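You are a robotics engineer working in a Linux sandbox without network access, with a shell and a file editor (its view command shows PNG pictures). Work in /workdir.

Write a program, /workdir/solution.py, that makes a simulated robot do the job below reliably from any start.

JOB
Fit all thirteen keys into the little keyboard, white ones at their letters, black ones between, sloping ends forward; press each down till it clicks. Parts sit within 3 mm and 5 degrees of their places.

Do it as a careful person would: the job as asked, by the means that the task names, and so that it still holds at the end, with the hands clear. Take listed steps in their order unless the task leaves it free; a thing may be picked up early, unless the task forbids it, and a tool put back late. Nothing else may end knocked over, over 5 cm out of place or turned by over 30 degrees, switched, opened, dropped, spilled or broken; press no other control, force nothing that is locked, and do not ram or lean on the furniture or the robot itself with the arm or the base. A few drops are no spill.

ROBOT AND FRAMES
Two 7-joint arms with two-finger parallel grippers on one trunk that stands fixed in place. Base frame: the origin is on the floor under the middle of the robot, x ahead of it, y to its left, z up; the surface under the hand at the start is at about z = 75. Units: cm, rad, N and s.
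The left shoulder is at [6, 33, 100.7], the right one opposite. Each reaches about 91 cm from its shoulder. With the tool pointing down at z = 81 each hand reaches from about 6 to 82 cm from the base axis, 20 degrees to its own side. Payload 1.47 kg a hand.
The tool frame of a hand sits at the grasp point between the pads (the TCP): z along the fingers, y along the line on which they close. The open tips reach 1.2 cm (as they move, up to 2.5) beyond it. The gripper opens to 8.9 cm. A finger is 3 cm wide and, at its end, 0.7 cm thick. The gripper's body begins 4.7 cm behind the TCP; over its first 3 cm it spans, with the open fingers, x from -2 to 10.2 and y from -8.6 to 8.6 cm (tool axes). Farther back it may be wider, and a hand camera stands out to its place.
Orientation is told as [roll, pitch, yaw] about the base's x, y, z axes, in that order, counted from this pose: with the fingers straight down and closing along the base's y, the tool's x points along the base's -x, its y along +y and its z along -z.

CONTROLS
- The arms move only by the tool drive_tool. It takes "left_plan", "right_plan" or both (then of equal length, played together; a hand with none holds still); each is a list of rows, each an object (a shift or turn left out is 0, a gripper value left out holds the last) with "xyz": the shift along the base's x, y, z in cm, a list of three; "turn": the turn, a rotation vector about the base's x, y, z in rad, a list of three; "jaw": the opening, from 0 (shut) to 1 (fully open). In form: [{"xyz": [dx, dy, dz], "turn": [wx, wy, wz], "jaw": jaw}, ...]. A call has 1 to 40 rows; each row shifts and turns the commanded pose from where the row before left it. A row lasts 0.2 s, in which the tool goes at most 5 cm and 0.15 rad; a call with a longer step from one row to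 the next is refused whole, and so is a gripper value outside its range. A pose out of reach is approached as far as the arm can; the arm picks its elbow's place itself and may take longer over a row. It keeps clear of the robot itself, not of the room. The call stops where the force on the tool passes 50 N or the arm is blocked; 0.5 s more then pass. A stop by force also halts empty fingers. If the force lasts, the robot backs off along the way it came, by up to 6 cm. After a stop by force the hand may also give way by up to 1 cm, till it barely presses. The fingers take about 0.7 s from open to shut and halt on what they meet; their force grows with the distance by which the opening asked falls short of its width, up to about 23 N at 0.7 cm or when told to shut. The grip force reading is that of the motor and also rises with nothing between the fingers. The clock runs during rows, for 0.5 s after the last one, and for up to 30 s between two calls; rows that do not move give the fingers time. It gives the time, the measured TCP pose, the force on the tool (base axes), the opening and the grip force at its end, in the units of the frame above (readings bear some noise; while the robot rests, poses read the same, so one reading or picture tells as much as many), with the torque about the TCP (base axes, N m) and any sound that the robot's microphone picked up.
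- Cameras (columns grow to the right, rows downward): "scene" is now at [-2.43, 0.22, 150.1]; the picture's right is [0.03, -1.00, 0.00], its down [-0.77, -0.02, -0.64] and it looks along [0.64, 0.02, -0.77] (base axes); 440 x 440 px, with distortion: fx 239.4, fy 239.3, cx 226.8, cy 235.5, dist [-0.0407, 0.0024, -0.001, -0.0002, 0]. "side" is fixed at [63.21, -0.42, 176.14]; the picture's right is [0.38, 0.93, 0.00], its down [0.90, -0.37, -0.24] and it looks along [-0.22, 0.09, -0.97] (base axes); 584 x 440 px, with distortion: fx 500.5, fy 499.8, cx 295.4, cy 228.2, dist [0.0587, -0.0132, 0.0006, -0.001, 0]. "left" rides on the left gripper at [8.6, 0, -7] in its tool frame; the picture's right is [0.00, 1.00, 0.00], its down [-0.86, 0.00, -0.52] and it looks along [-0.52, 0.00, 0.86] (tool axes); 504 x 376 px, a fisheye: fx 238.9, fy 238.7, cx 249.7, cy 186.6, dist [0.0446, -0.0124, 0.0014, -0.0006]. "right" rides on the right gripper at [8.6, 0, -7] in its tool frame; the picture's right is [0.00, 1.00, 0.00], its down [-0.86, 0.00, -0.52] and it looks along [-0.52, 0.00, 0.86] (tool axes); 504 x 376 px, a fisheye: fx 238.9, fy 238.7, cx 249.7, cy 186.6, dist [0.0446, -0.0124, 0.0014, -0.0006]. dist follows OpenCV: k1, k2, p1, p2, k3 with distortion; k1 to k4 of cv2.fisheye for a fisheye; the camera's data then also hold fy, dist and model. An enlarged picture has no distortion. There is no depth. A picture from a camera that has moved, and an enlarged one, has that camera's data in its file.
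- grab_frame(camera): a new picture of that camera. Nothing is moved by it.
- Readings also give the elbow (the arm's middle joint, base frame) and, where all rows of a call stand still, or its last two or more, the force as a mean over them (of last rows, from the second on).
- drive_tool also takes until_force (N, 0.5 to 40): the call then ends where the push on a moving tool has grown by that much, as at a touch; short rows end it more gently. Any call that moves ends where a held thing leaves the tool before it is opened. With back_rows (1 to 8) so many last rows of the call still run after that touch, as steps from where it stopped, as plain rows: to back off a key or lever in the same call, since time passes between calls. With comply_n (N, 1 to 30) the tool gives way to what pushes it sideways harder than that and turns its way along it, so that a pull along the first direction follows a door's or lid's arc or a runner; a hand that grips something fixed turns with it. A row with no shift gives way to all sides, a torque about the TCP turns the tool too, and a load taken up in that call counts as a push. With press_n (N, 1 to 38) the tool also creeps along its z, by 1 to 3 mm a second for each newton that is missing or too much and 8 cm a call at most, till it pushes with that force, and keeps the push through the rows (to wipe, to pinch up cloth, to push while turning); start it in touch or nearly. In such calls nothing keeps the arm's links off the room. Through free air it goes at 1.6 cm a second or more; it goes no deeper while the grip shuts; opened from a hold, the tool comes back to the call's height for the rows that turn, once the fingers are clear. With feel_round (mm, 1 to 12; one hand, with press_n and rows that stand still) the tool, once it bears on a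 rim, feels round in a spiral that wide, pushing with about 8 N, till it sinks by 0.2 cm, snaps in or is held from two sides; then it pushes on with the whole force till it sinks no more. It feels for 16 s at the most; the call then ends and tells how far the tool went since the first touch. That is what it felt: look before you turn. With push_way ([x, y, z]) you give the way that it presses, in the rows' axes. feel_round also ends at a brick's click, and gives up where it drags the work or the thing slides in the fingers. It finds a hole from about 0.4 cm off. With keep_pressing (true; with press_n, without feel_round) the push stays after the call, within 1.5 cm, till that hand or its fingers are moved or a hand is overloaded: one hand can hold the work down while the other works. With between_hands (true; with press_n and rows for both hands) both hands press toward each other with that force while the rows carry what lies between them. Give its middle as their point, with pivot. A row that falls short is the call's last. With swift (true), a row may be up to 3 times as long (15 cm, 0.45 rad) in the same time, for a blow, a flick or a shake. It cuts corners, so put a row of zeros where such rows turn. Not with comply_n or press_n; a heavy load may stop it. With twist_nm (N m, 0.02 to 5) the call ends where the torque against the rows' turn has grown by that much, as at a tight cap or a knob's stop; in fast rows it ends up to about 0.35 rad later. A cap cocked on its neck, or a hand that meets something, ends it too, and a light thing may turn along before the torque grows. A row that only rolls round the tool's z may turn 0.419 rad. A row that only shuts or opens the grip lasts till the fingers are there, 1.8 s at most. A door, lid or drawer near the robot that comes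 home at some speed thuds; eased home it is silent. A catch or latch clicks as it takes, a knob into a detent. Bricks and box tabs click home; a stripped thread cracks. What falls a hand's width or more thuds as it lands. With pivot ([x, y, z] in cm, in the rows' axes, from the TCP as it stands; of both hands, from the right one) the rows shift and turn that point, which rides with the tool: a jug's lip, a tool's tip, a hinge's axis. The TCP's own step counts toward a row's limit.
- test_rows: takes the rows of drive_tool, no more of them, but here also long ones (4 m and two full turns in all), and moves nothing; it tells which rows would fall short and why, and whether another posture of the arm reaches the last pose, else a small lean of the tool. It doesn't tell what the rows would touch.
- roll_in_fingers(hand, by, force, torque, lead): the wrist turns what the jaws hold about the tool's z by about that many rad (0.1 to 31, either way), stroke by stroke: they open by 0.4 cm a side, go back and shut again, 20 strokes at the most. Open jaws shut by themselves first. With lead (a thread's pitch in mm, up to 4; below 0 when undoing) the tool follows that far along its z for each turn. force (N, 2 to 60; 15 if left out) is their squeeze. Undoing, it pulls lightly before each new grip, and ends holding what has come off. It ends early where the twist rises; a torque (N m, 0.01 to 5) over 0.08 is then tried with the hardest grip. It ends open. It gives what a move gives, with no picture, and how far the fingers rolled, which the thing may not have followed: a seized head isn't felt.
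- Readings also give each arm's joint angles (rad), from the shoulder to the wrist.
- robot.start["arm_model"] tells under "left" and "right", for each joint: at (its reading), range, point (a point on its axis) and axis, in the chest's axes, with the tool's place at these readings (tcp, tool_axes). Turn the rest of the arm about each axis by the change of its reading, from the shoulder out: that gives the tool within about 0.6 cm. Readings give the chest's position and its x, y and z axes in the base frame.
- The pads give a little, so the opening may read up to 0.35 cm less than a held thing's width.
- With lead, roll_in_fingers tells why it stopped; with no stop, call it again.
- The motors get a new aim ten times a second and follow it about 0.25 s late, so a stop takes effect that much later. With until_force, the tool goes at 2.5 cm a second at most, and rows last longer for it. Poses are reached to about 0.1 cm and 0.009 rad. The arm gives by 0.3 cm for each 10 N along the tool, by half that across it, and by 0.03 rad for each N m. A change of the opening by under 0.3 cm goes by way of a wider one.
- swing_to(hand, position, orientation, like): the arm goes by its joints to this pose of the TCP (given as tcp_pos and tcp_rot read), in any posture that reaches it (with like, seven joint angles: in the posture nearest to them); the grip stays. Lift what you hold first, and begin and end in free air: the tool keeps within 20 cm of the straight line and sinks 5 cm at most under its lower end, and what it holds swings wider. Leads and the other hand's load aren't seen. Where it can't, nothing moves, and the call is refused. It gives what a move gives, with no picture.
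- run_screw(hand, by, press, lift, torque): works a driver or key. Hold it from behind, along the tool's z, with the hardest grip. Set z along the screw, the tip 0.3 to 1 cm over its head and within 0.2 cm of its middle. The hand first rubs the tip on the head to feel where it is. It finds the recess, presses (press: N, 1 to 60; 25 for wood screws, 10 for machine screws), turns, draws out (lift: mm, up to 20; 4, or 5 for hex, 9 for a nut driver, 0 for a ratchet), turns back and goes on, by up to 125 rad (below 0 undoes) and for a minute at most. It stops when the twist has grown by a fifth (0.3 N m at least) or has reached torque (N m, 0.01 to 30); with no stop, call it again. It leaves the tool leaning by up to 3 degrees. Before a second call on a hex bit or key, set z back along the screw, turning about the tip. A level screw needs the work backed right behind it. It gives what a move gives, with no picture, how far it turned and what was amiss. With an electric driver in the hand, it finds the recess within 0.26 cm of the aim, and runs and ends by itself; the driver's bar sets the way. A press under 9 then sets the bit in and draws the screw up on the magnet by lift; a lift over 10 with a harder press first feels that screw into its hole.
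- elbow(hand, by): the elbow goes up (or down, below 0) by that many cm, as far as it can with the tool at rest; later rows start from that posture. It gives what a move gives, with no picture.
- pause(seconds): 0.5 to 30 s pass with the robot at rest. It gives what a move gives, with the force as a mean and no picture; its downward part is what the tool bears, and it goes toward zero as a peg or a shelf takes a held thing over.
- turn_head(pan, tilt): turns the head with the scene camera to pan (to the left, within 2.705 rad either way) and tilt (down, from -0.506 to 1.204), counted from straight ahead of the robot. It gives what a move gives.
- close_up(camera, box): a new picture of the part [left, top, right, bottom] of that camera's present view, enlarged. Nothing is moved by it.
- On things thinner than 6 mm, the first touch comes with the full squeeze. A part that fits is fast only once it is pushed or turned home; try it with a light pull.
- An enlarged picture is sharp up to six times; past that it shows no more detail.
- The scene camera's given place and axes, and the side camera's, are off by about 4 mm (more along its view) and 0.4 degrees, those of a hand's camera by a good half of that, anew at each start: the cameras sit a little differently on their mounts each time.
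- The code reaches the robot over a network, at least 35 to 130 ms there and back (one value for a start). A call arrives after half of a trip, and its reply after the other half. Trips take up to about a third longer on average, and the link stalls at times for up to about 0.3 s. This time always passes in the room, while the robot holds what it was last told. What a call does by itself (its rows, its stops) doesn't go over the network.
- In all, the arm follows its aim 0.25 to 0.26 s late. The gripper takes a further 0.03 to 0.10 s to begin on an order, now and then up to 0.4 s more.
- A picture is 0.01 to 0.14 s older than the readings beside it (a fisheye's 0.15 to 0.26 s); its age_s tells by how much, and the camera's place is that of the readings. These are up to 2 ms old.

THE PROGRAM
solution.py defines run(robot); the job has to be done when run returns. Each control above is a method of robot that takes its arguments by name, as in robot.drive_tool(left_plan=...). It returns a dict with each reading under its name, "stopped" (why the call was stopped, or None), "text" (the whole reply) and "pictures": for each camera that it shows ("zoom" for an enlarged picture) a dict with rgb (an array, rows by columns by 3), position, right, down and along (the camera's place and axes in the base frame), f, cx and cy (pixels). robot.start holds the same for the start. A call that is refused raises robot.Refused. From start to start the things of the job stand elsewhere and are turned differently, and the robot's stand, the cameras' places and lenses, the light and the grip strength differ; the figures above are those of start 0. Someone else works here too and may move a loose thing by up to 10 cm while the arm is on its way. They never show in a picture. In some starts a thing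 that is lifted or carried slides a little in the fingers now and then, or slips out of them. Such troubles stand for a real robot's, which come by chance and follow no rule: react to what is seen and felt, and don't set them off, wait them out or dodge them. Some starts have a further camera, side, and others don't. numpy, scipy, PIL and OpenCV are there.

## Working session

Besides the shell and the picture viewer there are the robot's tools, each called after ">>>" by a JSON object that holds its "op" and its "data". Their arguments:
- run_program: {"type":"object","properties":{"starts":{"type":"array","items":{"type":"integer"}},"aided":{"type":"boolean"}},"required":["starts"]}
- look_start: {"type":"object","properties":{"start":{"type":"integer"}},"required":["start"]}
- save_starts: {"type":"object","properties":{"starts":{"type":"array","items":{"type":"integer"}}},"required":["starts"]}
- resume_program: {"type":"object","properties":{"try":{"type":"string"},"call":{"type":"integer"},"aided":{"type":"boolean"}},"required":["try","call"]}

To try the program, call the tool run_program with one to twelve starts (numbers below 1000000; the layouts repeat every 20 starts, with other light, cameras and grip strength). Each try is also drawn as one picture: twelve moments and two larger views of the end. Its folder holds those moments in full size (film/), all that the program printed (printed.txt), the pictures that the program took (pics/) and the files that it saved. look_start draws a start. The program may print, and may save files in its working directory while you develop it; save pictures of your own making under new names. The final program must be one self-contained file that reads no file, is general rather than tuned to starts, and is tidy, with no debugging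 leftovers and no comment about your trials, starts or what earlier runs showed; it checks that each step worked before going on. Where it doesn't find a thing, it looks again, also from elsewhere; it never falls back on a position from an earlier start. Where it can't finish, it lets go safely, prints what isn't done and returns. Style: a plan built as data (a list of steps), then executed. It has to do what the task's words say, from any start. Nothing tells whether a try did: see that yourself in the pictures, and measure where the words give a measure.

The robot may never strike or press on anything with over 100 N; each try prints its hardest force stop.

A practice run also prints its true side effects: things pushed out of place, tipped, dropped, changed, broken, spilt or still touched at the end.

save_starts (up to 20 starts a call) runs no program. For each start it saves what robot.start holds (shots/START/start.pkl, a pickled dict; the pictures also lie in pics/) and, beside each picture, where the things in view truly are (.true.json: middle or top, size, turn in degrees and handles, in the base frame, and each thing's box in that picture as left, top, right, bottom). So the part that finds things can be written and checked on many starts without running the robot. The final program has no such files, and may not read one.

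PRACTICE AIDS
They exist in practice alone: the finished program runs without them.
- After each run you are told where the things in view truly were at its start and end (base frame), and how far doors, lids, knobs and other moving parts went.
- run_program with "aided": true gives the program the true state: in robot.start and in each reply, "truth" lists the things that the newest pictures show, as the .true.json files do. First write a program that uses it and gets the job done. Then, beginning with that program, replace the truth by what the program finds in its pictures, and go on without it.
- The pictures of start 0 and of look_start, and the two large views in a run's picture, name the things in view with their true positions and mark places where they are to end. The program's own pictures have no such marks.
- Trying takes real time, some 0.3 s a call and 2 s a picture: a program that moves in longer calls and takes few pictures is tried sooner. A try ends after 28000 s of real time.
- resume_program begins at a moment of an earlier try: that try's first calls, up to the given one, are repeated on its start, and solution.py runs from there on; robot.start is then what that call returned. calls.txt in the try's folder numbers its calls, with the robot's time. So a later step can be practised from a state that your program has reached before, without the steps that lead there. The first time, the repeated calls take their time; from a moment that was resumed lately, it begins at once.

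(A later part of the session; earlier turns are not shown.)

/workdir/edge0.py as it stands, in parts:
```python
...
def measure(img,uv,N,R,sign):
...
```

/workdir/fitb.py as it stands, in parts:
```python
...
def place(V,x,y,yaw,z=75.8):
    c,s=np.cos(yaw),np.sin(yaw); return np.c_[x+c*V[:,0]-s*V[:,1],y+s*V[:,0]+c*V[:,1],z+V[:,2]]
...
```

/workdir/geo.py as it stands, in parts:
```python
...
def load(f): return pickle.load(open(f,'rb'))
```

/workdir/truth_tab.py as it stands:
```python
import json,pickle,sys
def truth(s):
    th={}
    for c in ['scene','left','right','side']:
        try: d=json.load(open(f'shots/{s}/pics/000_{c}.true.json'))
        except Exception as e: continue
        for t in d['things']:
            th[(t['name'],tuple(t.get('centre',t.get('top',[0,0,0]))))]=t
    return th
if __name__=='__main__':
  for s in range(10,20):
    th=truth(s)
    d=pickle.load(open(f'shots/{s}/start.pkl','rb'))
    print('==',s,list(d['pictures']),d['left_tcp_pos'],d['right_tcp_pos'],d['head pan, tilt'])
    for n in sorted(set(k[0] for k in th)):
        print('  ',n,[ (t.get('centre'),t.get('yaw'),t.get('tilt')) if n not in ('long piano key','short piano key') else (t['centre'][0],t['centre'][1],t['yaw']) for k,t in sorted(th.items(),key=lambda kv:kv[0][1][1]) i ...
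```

View /workdir/view/m1.png

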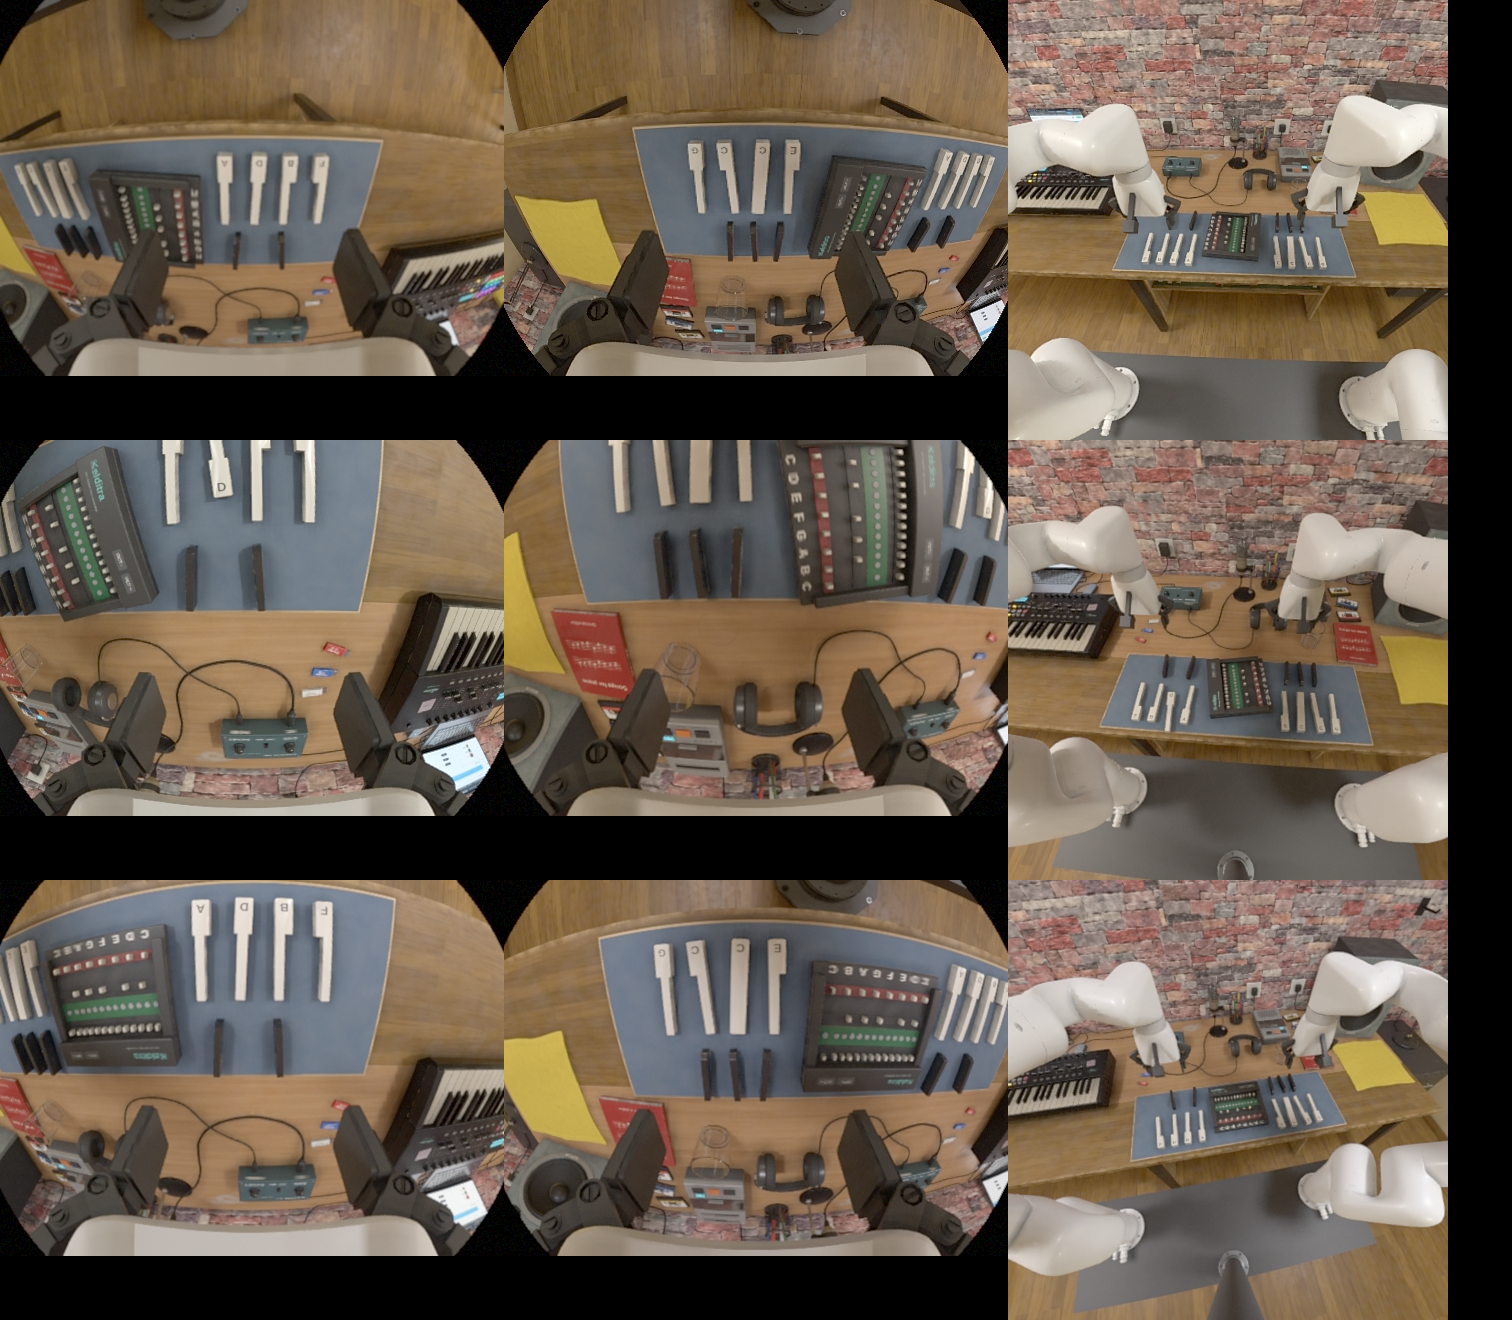

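```bash
mkdir -p /workdir/dev && cd /workdir && cp solution.py dev/explore5.py && cat > dev/p1_model.py <<'EOF'
"""Fit the thirteen keys into the little keyboard and press each one down till it clicks.

The hand cameras find the keyboard and the keys by matching models of them to the pictures. Each
key is gripped from above, measured again in the fingers together with the keyboard, lowered onto
its two pegs, let go and pressed home with the shut fingertips. Units: cm, rad, N.
"""
import itertools

import cv2
import numpy as np
from scipy import ndimage
from scipy.optimize import linear_sum_assignment
from scipy.spatial.transform import Rotation


# ------------------------------------------------------------------------------------------ poses

def pose(shift=(0, 0, 0), turn=(0, 0, 0)):
    """A 4 x 4 pose from a shift and a rotation vector."""
    matrix = np.eye(4)
    matrix[:3, :3] = cv2.Rodrigues(np.array(turn, float))[0]
    matrix[:3, 3] = shift
    return matrix


def level(x, y, z, yaw):
    return pose((x, y, z), (0, 0, yaw))


def lifted(matrix, height):
    return pose((0, 0, height)) @ matrix


def carry(matrix, points):
    return np.asarray(points, float) @ matrix[:3, :3].T + matrix[:3, 3]


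def inverse(matrix):
    return np.linalg.inv(matrix)


def turn_between(start, end):
    return Rotation.from_matrix(end[:3, :3] @ start[:3, :3].T).as_rotvec()


def unit(vectors):
    return vectors / np.linalg.norm(vectors, axis=-1, keepdims=True)


def wrapped(angle):
    return (angle + np.pi) % (2 * np.pi) - np.pi


# ----------------------------------------------------------------------------------------- models
# Keyboard axes: x from its middle to the player's right, y backward from the front of the white
# keys, z up from the board. A key's axes are alike, from the front of its base, in line with its
# rear socket.

IVORY, EBONY, INK = (205, 198, 180), (28, 26, 26), (70, 68, 68)
CASE, FELT, CIRCUIT, CONTACT = (58, 57, 57), (112, 52, 54), (58, 104, 70), (135, 133, 133)
BOARD, GRIPPER = (80, 98, 122), (60, 58, 52)

PITCH = 2.35
NOTES = ['C', 'C#', 'D', 'D#', 'E', 'F', 'F#', 'G', 'G#', 'A', 'A#', 'B', 'high C']
WHITES = [note for note in NOTES if '#' not in note]
BLACKS = [note for note in NOTES if '#' in note]
LANES = np.array([3 / 5] * 5 + [4 / 7] * 7 + [1]) * PITCH
LANE_WIDTH = dict(zip(NOTES, LANES))
LANE_X = dict(zip(NOTES, np.cumsum(LANES) - LANES / 2 - 4 * PITCH))
HEAD_X = {note: (i - 3.5) * PITCH for i, note in enumerate(WHITES)}
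SEAT_Z, PEG_TOP, CHEEK_TOP, WHITE_TOP, HOUSING_TOP = 2.1, 3.2, 3.2, 3.9, 4.1
CASE_OUTLINE = (-11.2, 11.2, -2.0, 19.0)
KEY_LETTER_Y, KEY_LETTER_SIZE = 1.9, 1.0

# Outlines of the printed letters in hundredths of a cm; further outlines are holes.
LETTERS = {
    'C': [[-21, 52, -36, 44, -46, 33, -50, 24, -53, 7, -50, -22, -39, -39, -22, -50, -9, -53, 12, -53,
           28, -48, 43, -35, 48, -23, 29, -16, 23, -25, 11, -34, -10, -34, -21, -25, -27, -15, -29, 0,
           -26, 19, -15, 33, -2, 37, 13, 35, 24, 26, 27, 20, 48, 27, 41, 39, 25, 51, -3, 54]],
    'D': [[-51, 54, -51, -54, 6, -53, 29, -43, 43, -26, 48, -11, 47, 18, 36, 38, 19, 50, 2, 54],
          [-26, 36, -1, 36, 15, 27, 23, 10, 23, -8, 16, -24, 2, -35, -26, -36]],
    'E': [[-46, 53, -46, -53, 43, -53, 43, -37, -22, -37, -22, -8, 36, -8, 36, 10, -22, 10, -22, 37,
           40, 37, 40, 53]],
    'F': [[40, 53, -40, 53, -40, -53, -17, -53, -17, -14, 38, -14, 38, 3, -17, 3, -17, 36, 40, 36]],
    'G': [[-14, 53, -35, 45, -51, 26, -55, 8, -55, -8, -51, -26, -34, -46, -15, -53, 8, -54, 35, -46,
           50, -35, 50, 3, 2, 3, 2, -14, 28, -14, 28, -27, 14, -35, 3, -37, -12, -35, -21, -29, -28, -19,
           -31, -8, -31, 9, -27, 22, -16, 33, -9, 36, 7, 36, 16, 32, 26, 21, 47, 28, 36, 43, 24, 50, 4, 54]],
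    'A': [[-15, 53, -55, -53, -31, -53, -21, -27, 18, -27, 27, -53, 51, -53, 12, 53],
          [-2, 33, 13, -10, -17, -10]],
    'B': [[-47, 52, -47, -53, 17, -54, 39, -46, 49, -31, 49, -18, 41, -5, 27, 1, 42, 17, 42, 34, 37, 43,
           28, 49, 17, 52],
          [-24, -8, 14, -8, 23, -14, 26, -25, 20, -34, 13, -37, -24, -37],
          [-24, 36, 13, 35, 19, 27, 19, 18, 8, 10, -24, 10]],
}


class Shape:
    """Convex blocks and flat marks, with points along the edges that a camera can measure."""

    def __init__(self):
        self.planes = np.zeros((0, 10, 4))   # per block: outward normals and offsets of its faces
        self.colours = np.zeros((0, 3))      # per block
        self.corners = np.zeros((0, 3))
        self.edges = np.zeros((0, 4, 3))     # point, tangent, normals of the near and far face
        self.owners = np.zeros(0, int)       # the block of each edge point, -1 on a mark
        self.signs = np.zeros(0)             # 1 where the inner side is the lighter, else -1
        self.patches = []                    # outlines and colours as seen from above

    def add_block(self, rings, colour, traced=None):
        """Stack rectangles (left, right, front, back, z). Edges to measure: 'all', 'top' or none."""
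        corners = np.array([[(x0, y0, z), (x1, y0, z), (x1, y1, z), (x0, y1, z)]
                            for x0, x1, y0, y1, z in rings], float).reshape(-1, 3)
        top = len(corners) - 4
        faces = [(top, top + 1, top + 2, top + 3), (3, 2, 1, 0)]
        faces += [(k + i, k + (i + 1) % 4, k + 4 + (i + 1) % 4, k + 4 + i)
                  for k in range(0, top, 4) for i in range(4)]
        quads = corners[np.array(faces)]
        normals = unit(np.cross(quads[:, 2] - quads[:, 0], quads[:, 3] - quads[:, 1]))
        planes = np.c_[normals, (normals * quads[:, 0]).sum(1)]
        sides = {(face[i - 1], face[i]): k for k, face in enumerate(faces) for i in range(4)}
        for (a, b), k in sides.items():
            if traced == 'all' or (traced == 'top' and k == 0):
                self.trace(corners[a], corners[b], normals[k], normals[sides[b, a]], len(self.planes), colour)
        self.planes = np.r_[self.planes, [np.resize(planes, (10, 4))]]
        self.colours = np.r_[self.colours, [colour]]
        self.corners = np.r_[self.corners, corners]
        self.patches.append(([np.c_[corners[:4, :2], corners[top:, 2]]], colour))

    def add_box(self, x0, x1, y0, y1, z0, z1, colour, traced=None):
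        self.add_block([(x0, x1, y0, y1, z0), (x0, x1, y0, y1, z1)], colour, traced)

    def add_mark(self, outlines, centre, colour):
        """A flat mark that faces up; its outlines run with the mark on their left."""
        outlines = [np.c_[outline, np.zeros(len(outline))] + centre for outline in outlines]
        for outline in outlines:
            for start, end in zip(outline, np.roll(outline, -1, axis=0)):
                self.trace(start, end, (0, 0, 1), (0, 0, -1), -1, colour)
        self.patches.append((outlines, colour))

    def add_letter(self, letter, centre, size, colour):
        self.add_mark([np.reshape(outline, (-1, 2)) * size / 100 for outline in LETTERS[letter]], centre, colour)

    def trace(self, start, end, near, far, owner, colour):
        length = np.linalg.norm(end - start)
        count = int(length / 0.17) if length < 2.5 else int(length / 0.25)
        shares = (np.arange(count) + 0.75) / (count + 0.5)
        points = [(start + (end - start) * share, (end - start) / length, near, far) for share in shares]
        self.edges = np.r_[self.edges, np.reshape(points, (-1, 4, 3))]
        self.owners = np.r_[self.owners, [owner] * count].astype(int)
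        self.signs = np.r_[self.signs, [1 if min(colour) > 100 else -1] * count]

    def depths(self, origin, rays):
        """How far each ray runs to each block; infinite where it misses."""
        normals = self.planes[..., :3].reshape(-1, 3).astype(np.float32)
        slopes = normals @ rays.T.astype(np.float32)
        gaps = (self.planes[..., 3].ravel() - normals @ origin).astype(np.float32)
        steps = (gaps[:, None] / np.where(slopes == 0, 1e-9, slopes)).reshape(len(self.planes), 10, len(rays))
        entering = slopes.reshape(steps.shape) < 0
        enter = np.where(entering, steps, -np.inf).max(1)
        leave = np.where(entering, np.inf, steps).min(1)
        return np.where((enter < leave) & (leave > 0), enter, np.inf).T

    def plan_view(self, bounds, step, ground):
        """A picture from above, x to the right and y downward."""
        x0, x1, y0, y1 = bounds
        size = (round((x1 - x0) / step), round((y1 - y0) / step))
        picture = np.full((size[1] * 4, size[0] * 4, 3), ground, np.uint8)
        for outlines, colour in sorted(self.patches, key=lambda patch: patch[0][0][0, 2]):
            cv2.fillPoly(picture, [np.round((outline[:, :2] - (x0, y0)) * 4 / step - 0.5).astype(np.int32)
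                                   for outline in outlines], colour)
        return cv2.resize(picture, size, interpolation=cv2.INTER_AREA).astype(np.float32)


def add_key(shape, note, origin=(0, 0, 0), traced='all'):
    x, y, z = origin
    if note in BLACKS:
        shape.add_block([(x - 0.62, x + 0.62, y, y + 9.05, z), (x - 0.62, x + 0.62, y, y + 9.05, z + 1.7),
                         (x - 0.515, x + 0.515, y + 0.5, y + 9.05, z + 2.9)], EBONY, traced)
    else:
        head, half = x + HEAD_X[note] - LANE_X[note], LANE_WIDTH[note] / 2 - 0.05
        shape.add_box(head - 1.125, head + 1.125, y, y + 4.8, z, z + 1.8, IVORY, traced)
        shape.add_box(x - half, x + half, y + 4.7, y + 14, z, z + 1.8, IVORY, traced)
        shape.add_letter(note[-1], (head, y + KEY_LETTER_Y, z + 1.81), KEY_LETTER_SIZE, INK)
    return shape


def seat(note):
    """Where a key belongs, in the keyboard's axes."""
    return pose((LANE_X[note], 4.975 if note in BLACKS else 0, SEAT_Z))


def keyboard_shape(seated):
    shape = Shape()
    left, right, front, back = CASE_OUTLINE
    shape.add_box(left, right, front, back, 0, 1.8, CASE)
    shape.add_box(left, -9.5, -0.1, 14.2, 1.8, CHEEK_TOP, CASE)
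    shape.add_box(9.5, right, -0.1, 14.2, 1.8, CHEEK_TOP, CASE)
    shape.add_box(left, right, 14.2, back, 1.8, HOUSING_TOP, CASE)
    shape.add_box(-9.4, 9.4, 1.3, 2.7, 1.8, SEAT_Z, FELT)
    shape.add_box(-9.4, 9.4, 7.8, 11.0, 1.8, 1.9, CIRCUIT)
    circle = 0.45 * np.array([(np.cos(a), np.sin(a)) for a in np.arange(12) * np.pi / 6])
    for note in WHITES:
        shape.add_letter(note[-1], (HEAD_X[note], -0.93, 1.83), 1.0, IVORY)
    for note in NOTES:
        if note in seated:
            add_key(shape, note, seat(note)[:3, 3], 'top' if note in WHITES else None)
            continue
        shape.patches.append(([np.c_[circle + (LANE_X[note], 9.4), np.full(12, 2.0)]], CONTACT))
        for x, y in ((HEAD_X[note], 2.0) if note in WHITES else (LANE_X[note], 6.2), (LANE_X[note], 12.8)):
            shank = (x - 0.3, x + 0.3, y - 0.4, y + 0.4)
            shape.add_block([(*shank, SEAT_Z), (*shank, PEG_TOP - 0.24),
                             (x - 0.18, x + 0.18, y - 0.28, y + 0.28, PEG_TOP)], IVORY, 'all')
    return shape


TIP, FINGER_WIDTH, FINGER_THICKNESS, FULL_OPENING = 2.47, 3.0, 0.7, 8.9


def gripper_shape(opening):
    """What the gripper hides from its own camera, in the tool's axes."""
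    shape = Shape()
    for side in (1, -1):
        shape.add_box(-1.6, 1.6, *sorted(side * (opening / 2 + np.array([0.06, 0.9]))), -1, TIP + 0.1, GRIPPER)
        shape.add_box(-1.9, 1.9, *sorted(side * (opening / 2 + np.array([0.06, 2.4]))), -2.5, 0.2, GRIPPER)
        shape.add_box(-1.9, 1.9, *sorted(side * (opening / 2 + np.array([0.06, 7.0]))), -6, -2.0, GRIPPER)
    shape.add_box(-2, 2.6, -7, 7, -9, -4.2, GRIPPER)
    return shape


KEY_SHAPES = {note: add_key(Shape(), note) for note in NOTES}
EOF
cat > dev/p2_view.py <<'EOF'


# ----------------------------------------------------------------------------------------- seeing

class View:
    """A picture with its camera; `mount` corrects the camera's given place."""

    def __init__(self, picture, mount=np.eye(4), clutter=()):
        self.rgb = picture['rgb'].astype(np.float32)
        axes = np.array([picture['right'], picture['down'], picture['along']], float).T
        self.given = pose(picture['position'], Rotation.from_matrix(axes).as_rotvec())
        self.camera = self.given @ mount
        self.focal = np.array([picture['f'], picture.get('fy', picture['f'])])
        self.centre = np.array([picture['cx'], picture['cy']])
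        self.lens = picture.get('dist')
        self.fisheye = picture.get('model') == 'fisheye'
        self.clutter = list(clutter)         # (shape, pose) of the camera's own gripper

    def project(self, points, camera=None):
        camera = self.camera if camera is None else camera
        local = (points - camera[:3, 3]) @ camera[:3, :3]
        radius = np.hypot(local[..., 0], local[..., 1]) + 1e-9
        angle = np.arctan2(radius, local[..., 2])
        if self.fisheye:
            spread = angle * np.polyval([*self.lens[::-1], 1], angle ** 2)
        else:
            spread = np.tan(np.minimum(angle, 1.4))
            if self.lens is not None:
                spread = spread * np.polyval([self.lens[1], self.lens[0], 1], np.minimum(spread, 1.6) ** 2)
        return local[..., :2] * (spread / radius)[..., None] * self.focal + self.centre

    def shows(self, pixels, margin):
        inside = ((pixels >= margin) & (pixels <= np.array(self.rgb.shape[1::-1]) - 1 - margin)).all(-1)
        if self.fisheye:
            inside &= np.linalg.norm((pixels - self.centre) / self.focal, axis=-1) < 1.05
        return inside

    def sample(self, pixels):
        pixels = pixels.astype(np.float32)
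        return cv2.remap(self.rgb, pixels[..., 0], pixels[..., 1], cv2.INTER_LINEAR, borderMode=cv2.BORDER_REPLICATE)

    def rectified(self, frame, bounds, step):
        """The plane z = 0 of a frame as from above (like Shape.plan_view), and where it is in view."""
        x0, x1, y0, y1 = bounds
        x, y = np.meshgrid(x0 + step * (np.arange(round((x1 - x0) / step)) + 0.5),
                           y0 + step * (np.arange(round((y1 - y0) / step)) + 0.5))
        pixels = self.project(carry(frame, np.stack([x, y, 0 * x], -1)))
        return self.sample(pixels), self.shows(pixels, 0)

    def outline(self, shape, placed, others, camera):
        """The edge points of a shape that should show, clear of what stands before or behind them."""
        eye = carry(inverse(placed), camera[:3, 3])
        sight = shape.edges[:, 0] - eye
        chosen = np.flatnonzero(((sight * shape.edges[:, 2]).sum(1) < 0) & ((sight * shape.edges[:, 3]).sum(1) > 0))
        chosen = chosen[self.shows(self.project(carry(placed, shape.edges[chosen, 0]), camera), 5)]
        count, owners = len(chosen), shape.owners[chosen]
        distance = np.linalg.norm(sight[chosen], axis=1)
        ahead = sight[chosen] / distance[:, None]
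        aside = unit(np.cross(ahead, shape.edges[chosen, 1])) * 2.5 / self.focal[0]
        rays = np.r_[ahead - aside, ahead + aside] @ placed[:3, :3].T
        scene = [(shape, placed), *others, *self.clutter]
        depths = np.hstack([part.depths(carry(inverse(at), camera[:3, 3]), rays @ at[:3, :3]) for part, at in scene])
        colours = np.vstack([part.colours for part, _ in scene])
        inner, outer = depths[:count], depths[count:]
        solid = np.flatnonzero(owners >= 0)
        inner[solid, owners[solid]] = outer[solid, owners[solid]] = np.inf
        hidden = np.minimum(inner.min(1), outer.min(1)) < distance - 0.4
        blends = np.isfinite(outer.min(1)) & (colours[outer.argmin(1)] == colours[owners]).all(1) & (owners >= 0)
        return chosen[~hidden & ~blends]

    def find_edges(self, shape, chosen, placed, camera, reach):
        """Search across each edge, `reach` cm to either side: pixels, normals and contrast found."""
        points = carry(placed, shape.edges[chosen, 0])
        pixels = self.project(points, camera)
        along = unit(self.project(points + 0.01 * shape.edges[chosen, 1] @ placed[:3, :3].T, camera) - pixels)
        normals = np.c_[-along[:, 1], along[:, 0]]
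        span = np.maximum(reach * self.focal[0] / np.linalg.norm(points - camera[:3, 3], axis=1), 1.5)
        steps = np.arange(-np.ceil(span.max()) - 2, np.ceil(span.max()) + 2.25, 0.5)
        across = pixels[:, None] + steps[:, None] * normals[:, None]
        profiles = sum(self.sample(across + shift * along[:, None]) for shift in (-1, 0, 1)) / 3
        inner, outer, steps = profiles[:, :-4], profiles[:, 4:], steps[2:-2]
        rise = shape.signs[chosen, None, None] * (inner - outer)
        strength = (rise / ((inner + outer) / 2 + 40) ** 0.5).max(2)
        favoured = strength * np.maximum(1 - 0.5 * (steps / span[:, None]) ** 2, 0) * (np.abs(steps) <= span[:, None])
        near = np.clip(favoured.argmax(1), 2, len(steps) - 3)[:, None] + np.arange(-2, 3)
        peak = np.maximum(np.take_along_axis(strength, near, 1), 0)
        weights = (peak - peak.min(1, keepdims=True)) + 1e-6
        offsets = (weights * steps[near]).sum(1) / weights.sum(1)
        return pixels + offsets[:, None] * normals, normals, peak[:, 2]


MIN_EDGE = 0.45


def adjust(views, shape, arrange, spread, reaches, others=()):
    """Fit parameters, zero at first and expected within `spread`, so that a shape matches the views.

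    arrange(x, view) gives the poses of the camera and of the shape. Returns the parameters and
    the support: the share of the shape's visible edges that the pictures bear out.
    """
    spread = np.array(spread, float)
    x = np.zeros(len(spread))
    for reach in reaches:
        matches, expected = [], 0
        for view in views:
            camera, placed = arrange(x, view)
            chosen = view.outline(shape, placed, others, camera)
            expected += len(chosen)
            if len(chosen):
                pixels, normals, contrast = view.find_edges(shape, chosen, placed, camera, reach)
                sharp = contrast > MIN_EDGE
                matches.append((view, shape.edges[chosen[sharp], 0], pixels[sharp], normals[sharp]))
        if expected < 15:
            return x, 0.0

        def misses(x):
            parts = []
            for view, points, pixels, normals in matches:
                camera, placed = arrange(x, view)
                parts.append(((view.project(carry(placed, points), camera) - pixels) * normals).sum(1))
            return np.concatenate(parts)

        miss = misses(x)
        slopes = np.array([misses(x + step) - miss for step in np.diag(spread * 1e-3)]).T * 1e3
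        change = np.zeros(len(x))
        for tolerance in np.geomspace(max(20 * reach, 1), max(4 * reach, 0.7), 6):
            weights = 1 / (1 + ((miss + slopes @ change) / tolerance) ** 2)
            weighted = slopes.T * weights
            change = -np.linalg.solve(weighted @ slopes + np.eye(len(x)), weighted @ miss + x / spread)
        x = x + change * spread
    return x, float((np.abs(misses(x)) < 1.2).sum() / expected)


def refine(views, shape, guess, spread, reaches, others=()):
    """Fit a shape's pose; `spread` is the doubt in shift and turn about its middle, in its axes."""
    middle = pose((shape.corners.min(0) + shape.corners.max(0)) / 2)
    free = np.flatnonzero(spread)

    def moved(x):
        full = np.zeros(6)
        full[free] = x
        return guess @ middle @ pose(full[:3], full[3:]) @ inverse(middle)

    x, support = adjust(views, shape, lambda x, view: (view.camera, moved(x)), np.array(spread)[free], reaches, others)
    return moved(x), support


def tints(rgb):
    """Brightness and two colour contrasts, all unchanged by exposure."""
    red, green, blue = np.log(rgb + 12).transpose(2, 0, 1)
    return np.dstack([(red + green + blue) / 3, 2.5 * (red - green), 1.5 * (blue - (red + green) / 2)])


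def turned_frames(frame, radius, step, angles):
    """For each angle: a frame turned about z, and the warp of a square plan view into it."""
    middle = radius / step - 0.5
    for angle in angles:
        yield frame @ level(0, 0, 0, angle), cv2.getRotationMatrix2D((middle, middle), np.degrees(angle), 1)


def spot_keyboard(view, shape, around, radius):
    """The best match of the keyboard's plan view within `radius` of a point on the board."""
    step, (left, right, front, back) = 0.35, CASE_OUTLINE
    bounds = (left - 1, right + 1, front - 1, back + 1)
    template = cv2.GaussianBlur(tints(shape.plan_view(bounds, step, BOARD)), (0, 0), 0.8)
    radius = step * round((radius + 13) / step)
    frame = pose(np.add(around, (0, 0, 2.4)))
    picture, shown = view.rectified(frame, (-radius, radius, -radius, radius), step)
    picture[~shown] = picture[shown].mean(0) if shown.any() else 0
    picture = cv2.GaussianBlur(tints(picture), (0, 0), 0.6)
    best = (0.0, frame)
    for turned, warp in turned_frames(frame, radius, step, np.radians(np.arange(0, 360, 4))):
        image = cv2.warpAffine(picture, warp, picture.shape[:2], borderMode=cv2.BORDER_REFLECT)
        _, score, _, (column, row) = cv2.minMaxLoc(cv2.matchTemplate(image, template, cv2.TM_CCOEFF_NORMED))
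        if score > best[0]:
            best = (score, turned @ pose((column * step - radius - bounds[0], row * step - radius - bounds[2], -2.4)))
    return best
EOF
cat > dev/build.sh <<'EOF'
#!/bin/bash
cd /workdir/dev && cat p[0-9]_*.py > sol.py
EOF
chmod +x dev/build.sh && dev/build.sh && cat > dev/t_kb.py <<'EOF'
import sys,pickle,time; sys.path.insert(0,'/workdir'); sys.path.insert(0,'/workdir/dev')
from sol import *
from truth_tab import truth
np.set_printoptions(precision=2,suppress=True,linewidth=200)
kb=keyboard_shape(set())
for s in range(20):
    d=pickle.load(open(f'/workdir/shots/{s}/start.pkl','rb')); th=[t for k,t in truth(s).items() if k[0]=='little keyboard'][0]
    out=[]
    for c in ['scene','left','right']:
        v=View(d['pictures'][c]); t=time.time()
        sc,T=spot_keyboard(v,kb,(50,0,75.5),30)
        cen=carry(T,(0,8.5,0)); yaw=np.degrees(np.arctan2(T[1,0],T[0,0]))
        out.append(f"{c} {sc:.2f} {cen[:2]-th['centre'][:2]} {np.degrees(wrapped(np.radians(yaw-th['yaw']))):.0f} t{time.time()-t:.1f}")
    print(s,' | '.join(out))
EOF
python3 dev/t_kb.py
```

```text
0 scene 0.75 [1.09 0.23] 2 t1.1 | left 0.71 [ 0.05 -0.15] 2 t0.7 | right 0.71 [-0.3  -0.17] 2 t0.8
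1 scene 0.76 [ 0.05 -0.15] 2 t0.7 | left 0.77 [ 0.05 -0.15] 2 t0.7 | right 0.76 [-0.1  -0.14] -2 t0.7
2 scene 0.79 [0.11 0.92] 2 t0.6 | left 0.81 [-0.01 -0.47] -2 t0.7 | right 0.78 [-0.35 -0.11] -2 t0.7
3 scene 0.78 [0.79 0.84] 2 t0.7 | left 0.81 [-0.37 -0.21] -2 t0.7 | right 0.79 [-0.58  0.1 ] 2 t0.6
4 scene 0.78 [-1.12  0.52] 2 t0.6 | left 0.79 [ 0.13 -0.83] -2 t0.6 | right 0.81 [-0.41  0.2 ] 2 t0.6
5 scene 0.69 [-0.8 -0.3] 1 t0.6 | left 0.55 [-1.45  0.45] 1 t0.6 | right 0.66 [-0.1  -0.35] 1 t0.6
6 scene 0.75 [-0.39 -0.56] -2 t0.6 | left 0.79 [-0.23  0.11] 2 t0.6 | right 0.75 [-0.57 -0.25] 2 t0.6
7 scene 0.78 [0.39 0.21] 2 t0.6 | left 0.81 [-0.1  -0.14] -2 t0.6 | right 0.80 [-0.31  0.18] 2 t0.6
8 scene 0.79 [-0.11 -0.49] -2 t0.7 | left 0.82 [-0.1  -0.14] -2 t0.6 | right 0.82 [-0.3  -0.17] 2 t0.6
9 scene 0.81 [0.2  0.36] 2 t0.6 | left 0.82 [-0.21 -0.26] -2 t0.6 | right 0.81 [-0.46 -0.06] 2 t0.8
10 scene 0.82 [-0.62 -0.43] 2 t0.6 | left 0.76 [-0.44 -0.38] -2 t0.6 | right 0.79 [-0.07  0.31] -2 t0.6
11 scene 0.67 [-1.14 -0.16] -2 t0.6 | left 0.68 [-0.   -0.18] 2 t0.6 | right 0.51 [-0.34 -0.25] 2 t0.6
12 scene 0.75 [ 0.03 -0.06] 2 t0.6 | left 0.74 [-0.45  0.32] -2 t0.6 | right 0.68 [-0.31 -0.42] 2 t0.6
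13 scene 0.79 [ 0.08 -0.65] -2 t0.6 | left 0.72 [-0.1  -0.31] 2 t0.6 | right 0.78 [-0.11  0.04] 2 t0.6
14 scene 0.74 [ 0.53 -0.04] -2 t0.6 | left 0.68 [-0.03 -0.04] 2 t0.6 | right 0.71 [-0.4  0.3] 2 t0.6
15 scene 0.74 [0.06 0.05] -2 t0.6 | left 0.80 [-0.3  -0.29] -2 t0.7 | right 0.82 [-0.5   0.02] 2 t0.7
16 scene 0.73 [0.79 0.28] -2 t0.7 | left 0.76 [-0.27 -0.03] -2 t0.7 | right 0.74 [-0.13 -0.06] 2 t0.7
17 scene 0.78 [-0.4   0.61] 2 t0.7 | left 0.74 [0.31 0.28] 2 t0.6 | right 0.75 [-0.38 -0.09] 2 t0.6
18 scene 0.80 [-0.99 -0.54] 2 t0.6 | left 0.76 [-0.09  0.21] -2 t0.6 | right 0.80 [-0.3  -0.17] 2 t0.7
19 scene 0.64 [ 0.78 -0.47] 2 t0.6 | left 0.66 [-0.28 -0.15] 2 t0.8 | right 0.62 [-0.99  0.17] 2 t0.6
```

```bash
cd /workdir && sed -i 's/np.arange(0, 360, 4)/np.arange(0, 360, 3)/' dev/p2_view.py && dev/build.sh && cat > dev/tl.py <<'EOF'
import sys,pickle,time,glob; sys.path.insert(0,'/workdir'); sys.path.insert(0,'/workdir/dev')
from sol import *
import sol
from truth_tab import truth
np.set_printoptions(precision=3,suppress=True,linewidth=200)
def load(f): return pickle.load(open(f,'rb'))
def tcp(r,h):
    T=np.eye(4); T[:3,:3]=Rotation.from_euler('xyz',r[h+'_tcp_rot']).as_matrix()@np.diag([-1.,1,-1]); T[:3,3]=r[h+'_tcp_pos']; return T
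def mk(f,h='right',mount=np.eye(4)):
    p,r=load(f)[:2]
    return View(p,mount,[(gripper_shape(r[h+'_gripper_width']),tcp(r,h))] if r and h+'_tcp_pos' in r else [])
def p6(T): return np.r_[T[:3,3],Rotation.from_matrix(T[:3,:3]).as_rotvec()]
def overlay(v,items,others=(),sc=2,gamma=0.6,reach=0.1):
    im=cv2.resize((255*(v.rgb/255.)**gamma).astype(np.uint8),None,fx=sc,fy=sc,interpolation=cv2.INTER_CUBIC)
    for i,(shape,T) in enumerate(items):
        oth=list(others)+[it for j,it in enumerate(items) if j!=i]
        ch=v.outline(shape,T,oth,v.camera)
        if not len(ch): continue
        px=v.project(carry(T,shape.edges[ch,0])); f,n,c=v.find_edges(shape,ch,T,v.camera,reach)
        ok=(c>MIN_EDGE)&(np.abs(((px-f)*n).sum(1))<1.2)
        for u,o,cc in zip(px,ok,c): cv2.circle(im,tuple(np.round(((u+.5)*sc-.5)*8).astype(int)),8,(0,255,0) if o else (255,0,0) if cc>MIN_EDGE else (0,128,255),-1,cv2.LINE_AA,3)
    return im
def save(ims,cols,out='/workdir/view/a.png'):
    h=max(i.shape[0] for i in ims); w=max(i.shape[1] for i in ims); rows=(len(ims)+cols-1)//cols
    W=np.zeros((h*rows,w*cols,3),np.uint8)
    for k,i in enumerate(ims): W[(k//cols)*h:(k//cols)*h+i.shape[0],(k%cols)*w:(k%cols)*w+i.shape[1]]=i
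    cv2.imwrite(out,W[...,::-1])
EOF
cat > dev/t2.py <<'EOF'
from tl import *
kb=keyboard_shape(set())
K0=level(49.8-8.5,3,75.8,-np.pi/2)
for f in sorted(glob.glob('/workdir/runs/004_start0/v*.pkl'))+['/workdir/runs/005_start0/E_hov.pkl','/workdir/runs/005_start0/E_hov0.pkl']:
    v=mk(f); t=time.time()
    T,s=refine([v],kb,K0,[.5,.5,.5,.02,.02,.02],[0.5,0.25,0.12,0.08])
    print(f[-10:],v.fisheye,round(v.focal[0]),p6(inverse(K0)@T@pose((0,6,2))@pose((0,-6,-2))),round(s,2),round(time.time()-t,2), carry(inverse(K0)@T,(0,6,2))-(0,6,2))
fs=sorted(glob.glob('/workdir/runs/004_start0/v*.pkl'))
views=[mk(f) for f in fs]
arr=lambda x,v:(v.given@pose(x[3:6],x[6:9]),K0@level(x[0],x[1],0,x[2]))
t=time.time(); x,s=adjust(views,kb,arr,[.5,.5,.02,.3,.3,.3,.01,.01,.01],[0.5,0.25,0.12,0.08]); print(x,s,time.time()-t)
M=pose(x[3:6],x[6:9]); K=K0@level(x[0],x[1],0,x[2]); np.save('/workdir/dev/M0.npy',M)
for f in fs+['/workdir/runs/005_start0/E_hov.pkl','/workdir/runs/005_start0/E_hov0.pkl']:
    v=mk(f,mount=M)
    T,s=refine([v],kb,K,[.5,.5,0,0,0,.02],[0.25,0.12,0.08])
    print(f[-10:],round(v.focal[0]),carry(inverse(K)@T,(0,6,2))-(0,6,2),p6(inverse(K)@T)[5].round(4),round(s,2))
save([overlay(mk(f,mount=M),[(kb,K)]) for f in ['/workdir/runs/005_start0/E_hov.pkl','/workdir/runs/005_start0/E_hov0.pkl']],2)
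EOF
cd dev && python3 t2.py
```

```text
/v00_0.pkl False 666 [-0.055  0.168 -0.49  -0.005  0.001  0.005] 1.0 0.02 [-0.082  0.178 -0.521]
/v00_1.pkl False 666 [-0.034  0.17  -0.473 -0.006 -0.007  0.006] 1.0 0.02 [-0.086  0.181 -0.506]
/v00_2.pkl False 830 [-0.043  0.17  -0.488 -0.004 -0.001  0.005] 1.0 0.01 [-0.076  0.178 -0.511]
/v00_3.pkl False 830 [-0.071  0.199 -0.571  0.001 -0.006  0.004] 1.0 0.01 [-0.106  0.197 -0.565]
/v01_0.pkl False 336 [-0.078  0.181 -0.497 -0.004 -0.003  0.005] 1.0 0.01 [-0.116  0.189 -0.52 ]
/v01_1.pkl False 335 [-0.071  0.18  -0.487 -0.004 -0.004  0.007] 1.0 0.01 [-0.12   0.188 -0.511]
/v10_0.pkl False 666 [ 0.084  0.072 -0.513 -0.005  0.003  0.008] 0.99 0.02 [ 0.043  0.082 -0.543]
/v10_1.pkl False 666 [ 0.081  0.094 -0.574  0.    -0.001  0.006] 0.98 0.01 [ 0.042  0.093 -0.574]
/v10_2.pkl False 830 [ 0.078  0.083 -0.515 -0.001  0.004  0.006] 0.99 0.01 [ 0.05   0.085 -0.522]
/v10_3.pkl False 830 [ 0.053  0.094 -0.569  0.008  0.008  0.007] 0.94 0.01 [ 0.026  0.078 -0.521]
/v11_0.pkl False 336 [ 0.118  0.087 -0.545 -0.004  0.005  0.005] 0.97 0.02 [ 0.094  0.095 -0.568]
/v11_1.pkl False 335 [ 0.125  0.076 -0.467 -0.009  0.003  0.005] 1.0 0.01 [ 0.103  0.095 -0.524]
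/v20_0.pkl False 666 [ 0.012 -0.078 -0.55   0.002 -0.005  0.007] 0.98 0.01 [-0.041 -0.083 -0.536]
/v20_1.pkl False 666 [-0.006 -0.074 -0.578  0.005  0.002  0.006] 0.96 0.01 [-0.038 -0.083 -0.551]
/v20_2.pkl False 830 [-0.002 -0.07  -0.583  0.003 -0.     0.008] 0.97 0.02 [-0.052 -0.076 -0.566]
/v20_3.pkl False 830 [-0.012 -0.049 -0.554  0.006  0.004  0.005] 0.95 0.02 [-0.033 -0.06  -0.52 ]
/v21_0.pkl False 336 [ 0.03  -0.109 -0.502  0.002 -0.001  0.006] 0.92 0.01 [-0.01  -0.112 -0.491]
/v21_1.pkl False 335 [ 0.032 -0.118 -0.54   0.003 -0.001  0.005] 0.87 0.01 [-0.002 -0.123 -0.524]
/v30_0.pkl False 666 [-0.09   0.133 -0.949  0.033  0.003  0.007] 1.0 0.01 [-0.124  0.064 -0.755]
/v30_1.pkl False 666 [-0.122  0.033 -0.559  0.003 -0.003  0.006] 0.99 0.03 [-0.164  0.026 -0.539]
/v30_2.pkl False 830 [-0.133  0.041 -0.655  0.009 -0.008  0.006] 0.93 0.01 [-0.182  0.022 -0.599]
/v30_3.pkl False 830 [-0.121  0.027 -0.56   0.002 -0.006  0.008] 0.97 0.02 [-0.182  0.023 -0.547]
/v31_0.pkl False 336 [-0.153 -0.02  -0.493 -0.001  0.     0.007] 1.0 0.01 [-0.197 -0.019 -0.497]
/v31_1.pkl False 335 [-0.171 -0.005 -0.549  0.003 -0.004  0.005] 0.99 0.02 [-0.21  -0.012 -0.53 ]
/E_hov.pkl True 239 [-0.065  0.211 -0.508 -0.003 -0.003  0.006] 0.91 0.04 [-0.104  0.217 -0.526]
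E_hov0.pkl False 388 [-0.083  0.229 -0.513 -0.002 -0.001  0.007] 0.88 0.03 [-0.125  0.233 -0.524]
[-0.049  0.047  0.003 -0.066  0.097 -0.541 -0.004  0.001  0.004] 0.9351388649301363 0.33385229110717773
/v00_0.pkl 666 [0.006 0.015 0.   ] -0.0011 1.0
/v00_1.pkl 666 [-0.001  0.017  0.   ] 0.0003 1.0
/v00_2.pkl 830 [0.013 0.021 0.   ] -0.0011 1.0
/v00_3.pkl 830 [-0.012  0.025  0.   ] -0.0014 1.0
/v01_0.pkl 336 [ 0.001 -0.008  0.   ] -0.0005 1.0
/v01_1.pkl 335 [-0.011 -0.009  0.   ] 0.001 1.0
/v10_0.pkl 666 [-0.013  0.01   0.   ] 0.0017 0.98
/v10_1.pkl 666 [-0.015  0.017  0.   ] 0.0004 0.94
/v10_2.pkl 830 [-0.004  0.012  0.   ] -0.0 0.99
/v10_3.pkl 830 [-0.008  0.023  0.   ] -0.0002 0.94
/v11_0.pkl 336 [-0.002  0.001  0.   ] -0.0006 0.97
/v11_1.pkl 335 [ 0.012 -0.014  0.   ] -0.0005 1.0
/v20_0.pkl 666 [-0.006 -0.012  0.   ] 0.0009 0.98
/v20_1.pkl 666 [-0.005 -0.014  0.   ] 0.0002 0.96
/v20_2.pkl 830 [-0.012  0.01   0.   ] 0.0021 0.97
/v20_3.pkl 830 [0.002 0.003 0.   ] -0.0009 0.95
/v21_0.pkl 336 [-0.016 -0.013  0.   ] -0.0002 0.92
/v21_1.pkl 335 [ 0.008 -0.024  0.   ] -0.0008 0.89
/v30_0.pkl 666 [0.056 0.028 0.   ] 0.001 0.91
/v30_1.pkl 666 [0.011 0.006 0.   ] 0.0 0.99
/v30_2.pkl 830 [-0.    -0.009  0.   ] -0.0007 0.93
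/v30_3.pkl 830 [-0.002  0.006  0.   ] 0.0021 0.97
/v31_0.pkl 336 [ 0.009 -0.004  0.   ] 0.0005 1.0
/v31_1.pkl 335 [ 0.    -0.008  0.   ] -0.0005 0.99
/E_hov.pkl 239 [0.013 0.009 0.   ] -0.0003 0.91
E_hov0.pkl 388 [-0.009  0.024  0.   ] 0.0004 0.89
```

View /workdir/view/a.png

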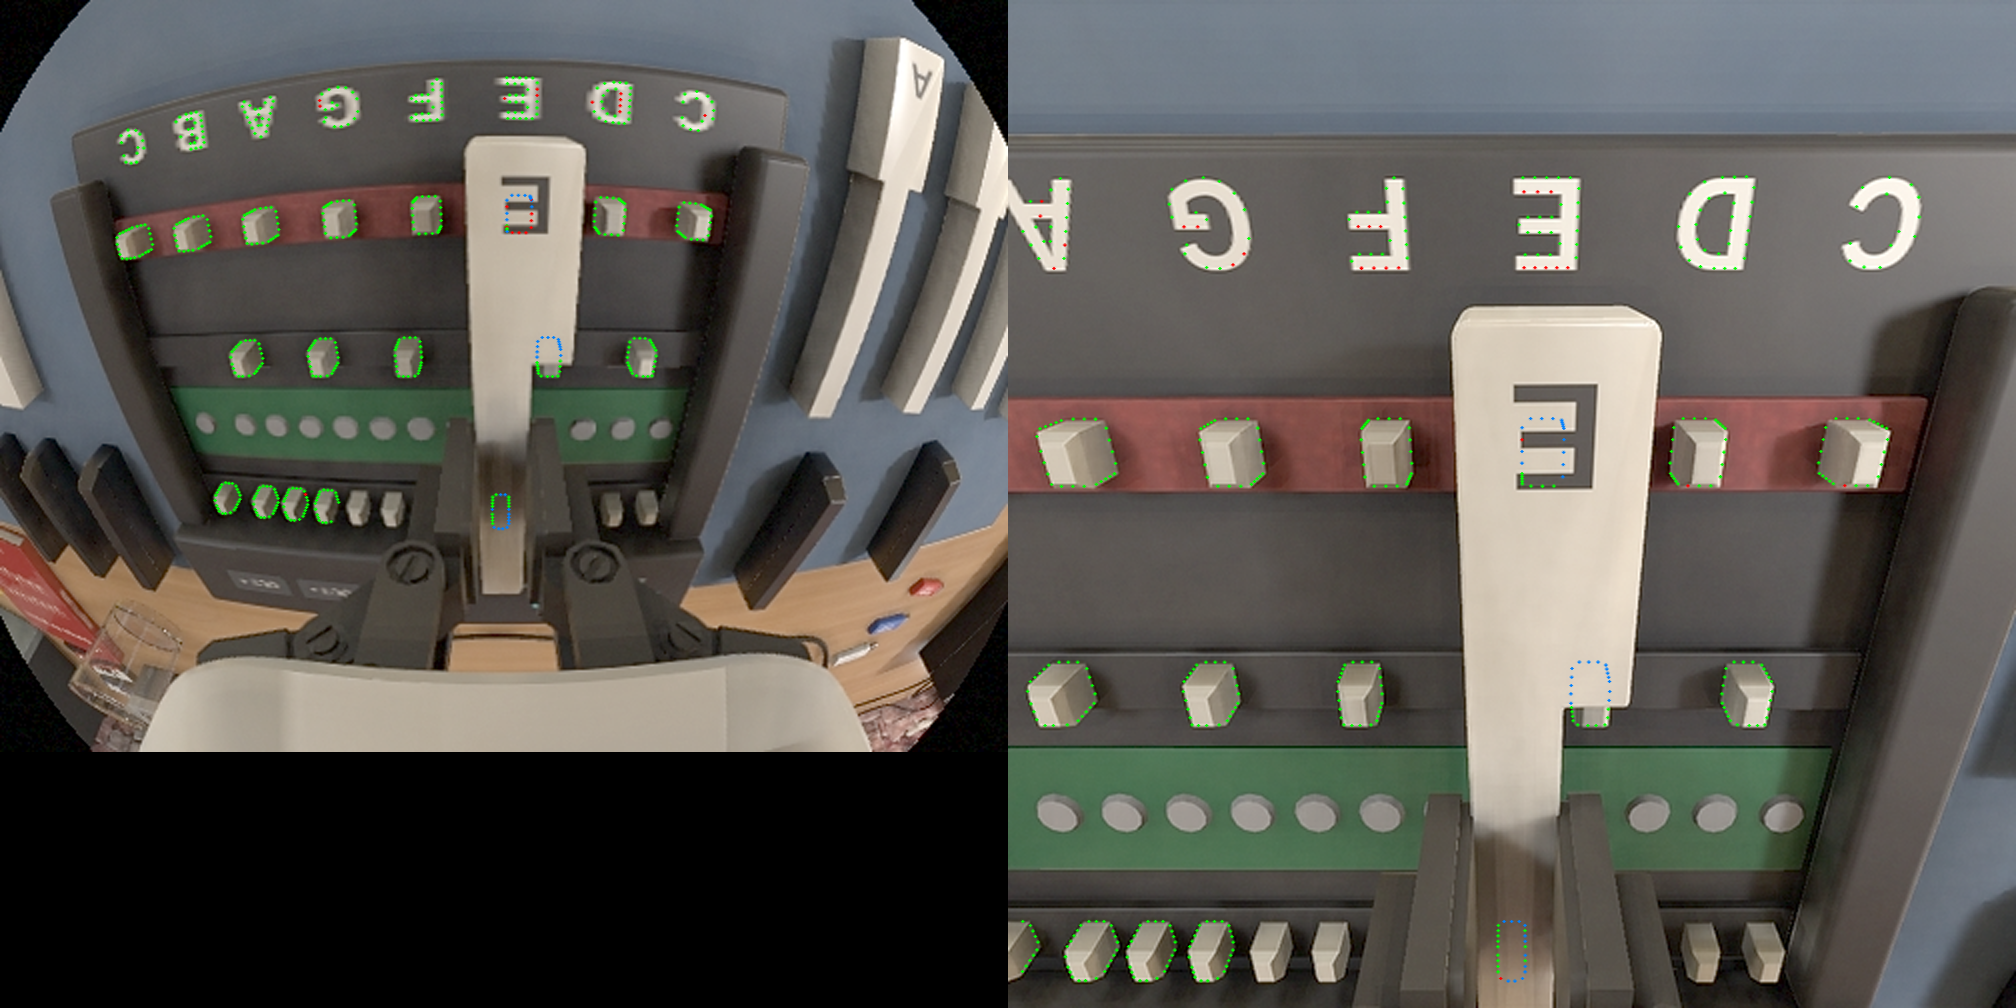

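```bash
cd /workdir/dev && cat > t3.py <<'EOF'
from tl import *
M=np.load('M0.npy'); R='/workdir/runs/005_start0/'
K=level(49.8-8.5,3,75.8,-np.pi/2)@level(-0.049,0.047,0,0.003)
kb=keyboard_shape(set())
TOOL=np.eye(4); TOOL[:3,:3]=[[0,-1,0],[-1,0,0],[0,0,-1]]
# letter position
v=mk(R+'E_hov0.pkl',mount=M); r=load(R+'E_hov0.pkl')[1]; H=tcp(r,'right')
g=pose((0,8.2,79.42-75.8))@TOOL
G=H@inverse(g)
for views in [['E_hov'],['E_hov0','E_hov1'],['E_hov','E_hov0','E_hov1']]:
    vs=[mk(R+n+'.pkl',mount=M) for n in views]
    sh=KEY_SHAPES['E']
    sh2=add_key(Shape(),'E'); keep=sh2.owners>=0; sh2.edges=sh2.edges[keep]; sh2.signs=sh2.signs[keep]; sh2.owners=sh2.owners[keep]
    T,s=refine(vs,sh2,G,[.1,.5,.3,.05,.01,.01],[0.8,0.4,0.15,0.08],[(kb,K)])
    print(views,p6(inverse(T)@H@inverse(TOOL)),s)
im,_=v.rectified(T@pose((0,0,1.8)),(-2,1.5,-0.5,6),0.01)
g=im[...,1]; x=-2+0.01*(np.arange(g.shape[1])+.5); y=-0.5+0.01*(np.arange(g.shape[0])+.5)
m=(g<(np.median(g[350:450,100:200])+g[100:300,100:220].min())/2); sub=m[100:350,70:250]; ys,xs=np.nonzero(sub); print('letter x',x[70+xs.min()],x[70+xs.max()],'head',HEAD_X['E']-LANE_X['E'],'y',y[100+ys.min()],y[100+ys.max()])
ims=[overlay(mk(R+n+'.pkl',mount=M),[(sh2,T)],[(kb,K)],sc=1.3) for n in ['E_hov','E_hov0','E_hov1']]
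# black
kb=keyboard_shape({'E'}); r=load(R+'K_hov0.pkl')[1]; H=tcp(r,'right'); G=H@inverse(pose((0,4.55,79.82-75.8))@TOOL)
for views in [['K_hov'],['K_hov0','K_hov1'],['K_hov','K_hov0','K_hov1']]:
    vs=[mk(R+n+'.pkl',mount=M) for n in views]
    T,s=refine(vs,KEY_SHAPES['D#'],G,[.1,.5,.3,.05,.01,.01],[0.4,0.15,0.08],[(kb,K)])
    print(views,p6(inverse(T)@H@inverse(TOOL)),s)
ims+=[overlay(mk(R+n+'.pkl',mount=M),[(KEY_SHAPES['D#'],T),(kb,K)],sc=1.3) for n in ['K_hov','K_hov0','K_hov1']]
save(ims,3)
EOF
python3 t3.py
```

```text
['E_hov'] [ 0.058  8.022  3.66   0.011 -0.001 -0.003] 0.8421052631578947
['E_hov0', 'E_hov1'] [ 0.093  8.07   3.649  0.005  0.003 -0.005] 0.7167630057803468
['E_hov', 'E_hov0', 'E_hov1'] [ 0.086  8.067  3.659  0.005  0.002 -0.004] 0.7770491803278688
letter x -0.935 -0.014999999999999902 head -0.46999999999999975 y 0.645 1.7850000000000001
['K_hov'] [ 0.156  4.689  4.046 -0.094  0.006 -0.016] 0.8837209302325582
['K_hov0', 'K_hov1'] [ 0.16   4.748  4.445 -0.1    0.005 -0.009] 0.7154471544715447
['K_hov', 'K_hov0', 'K_hov1'] [ 0.184  4.746  4.409 -0.093  0.015 -0.012] 0.7733990147783252
```

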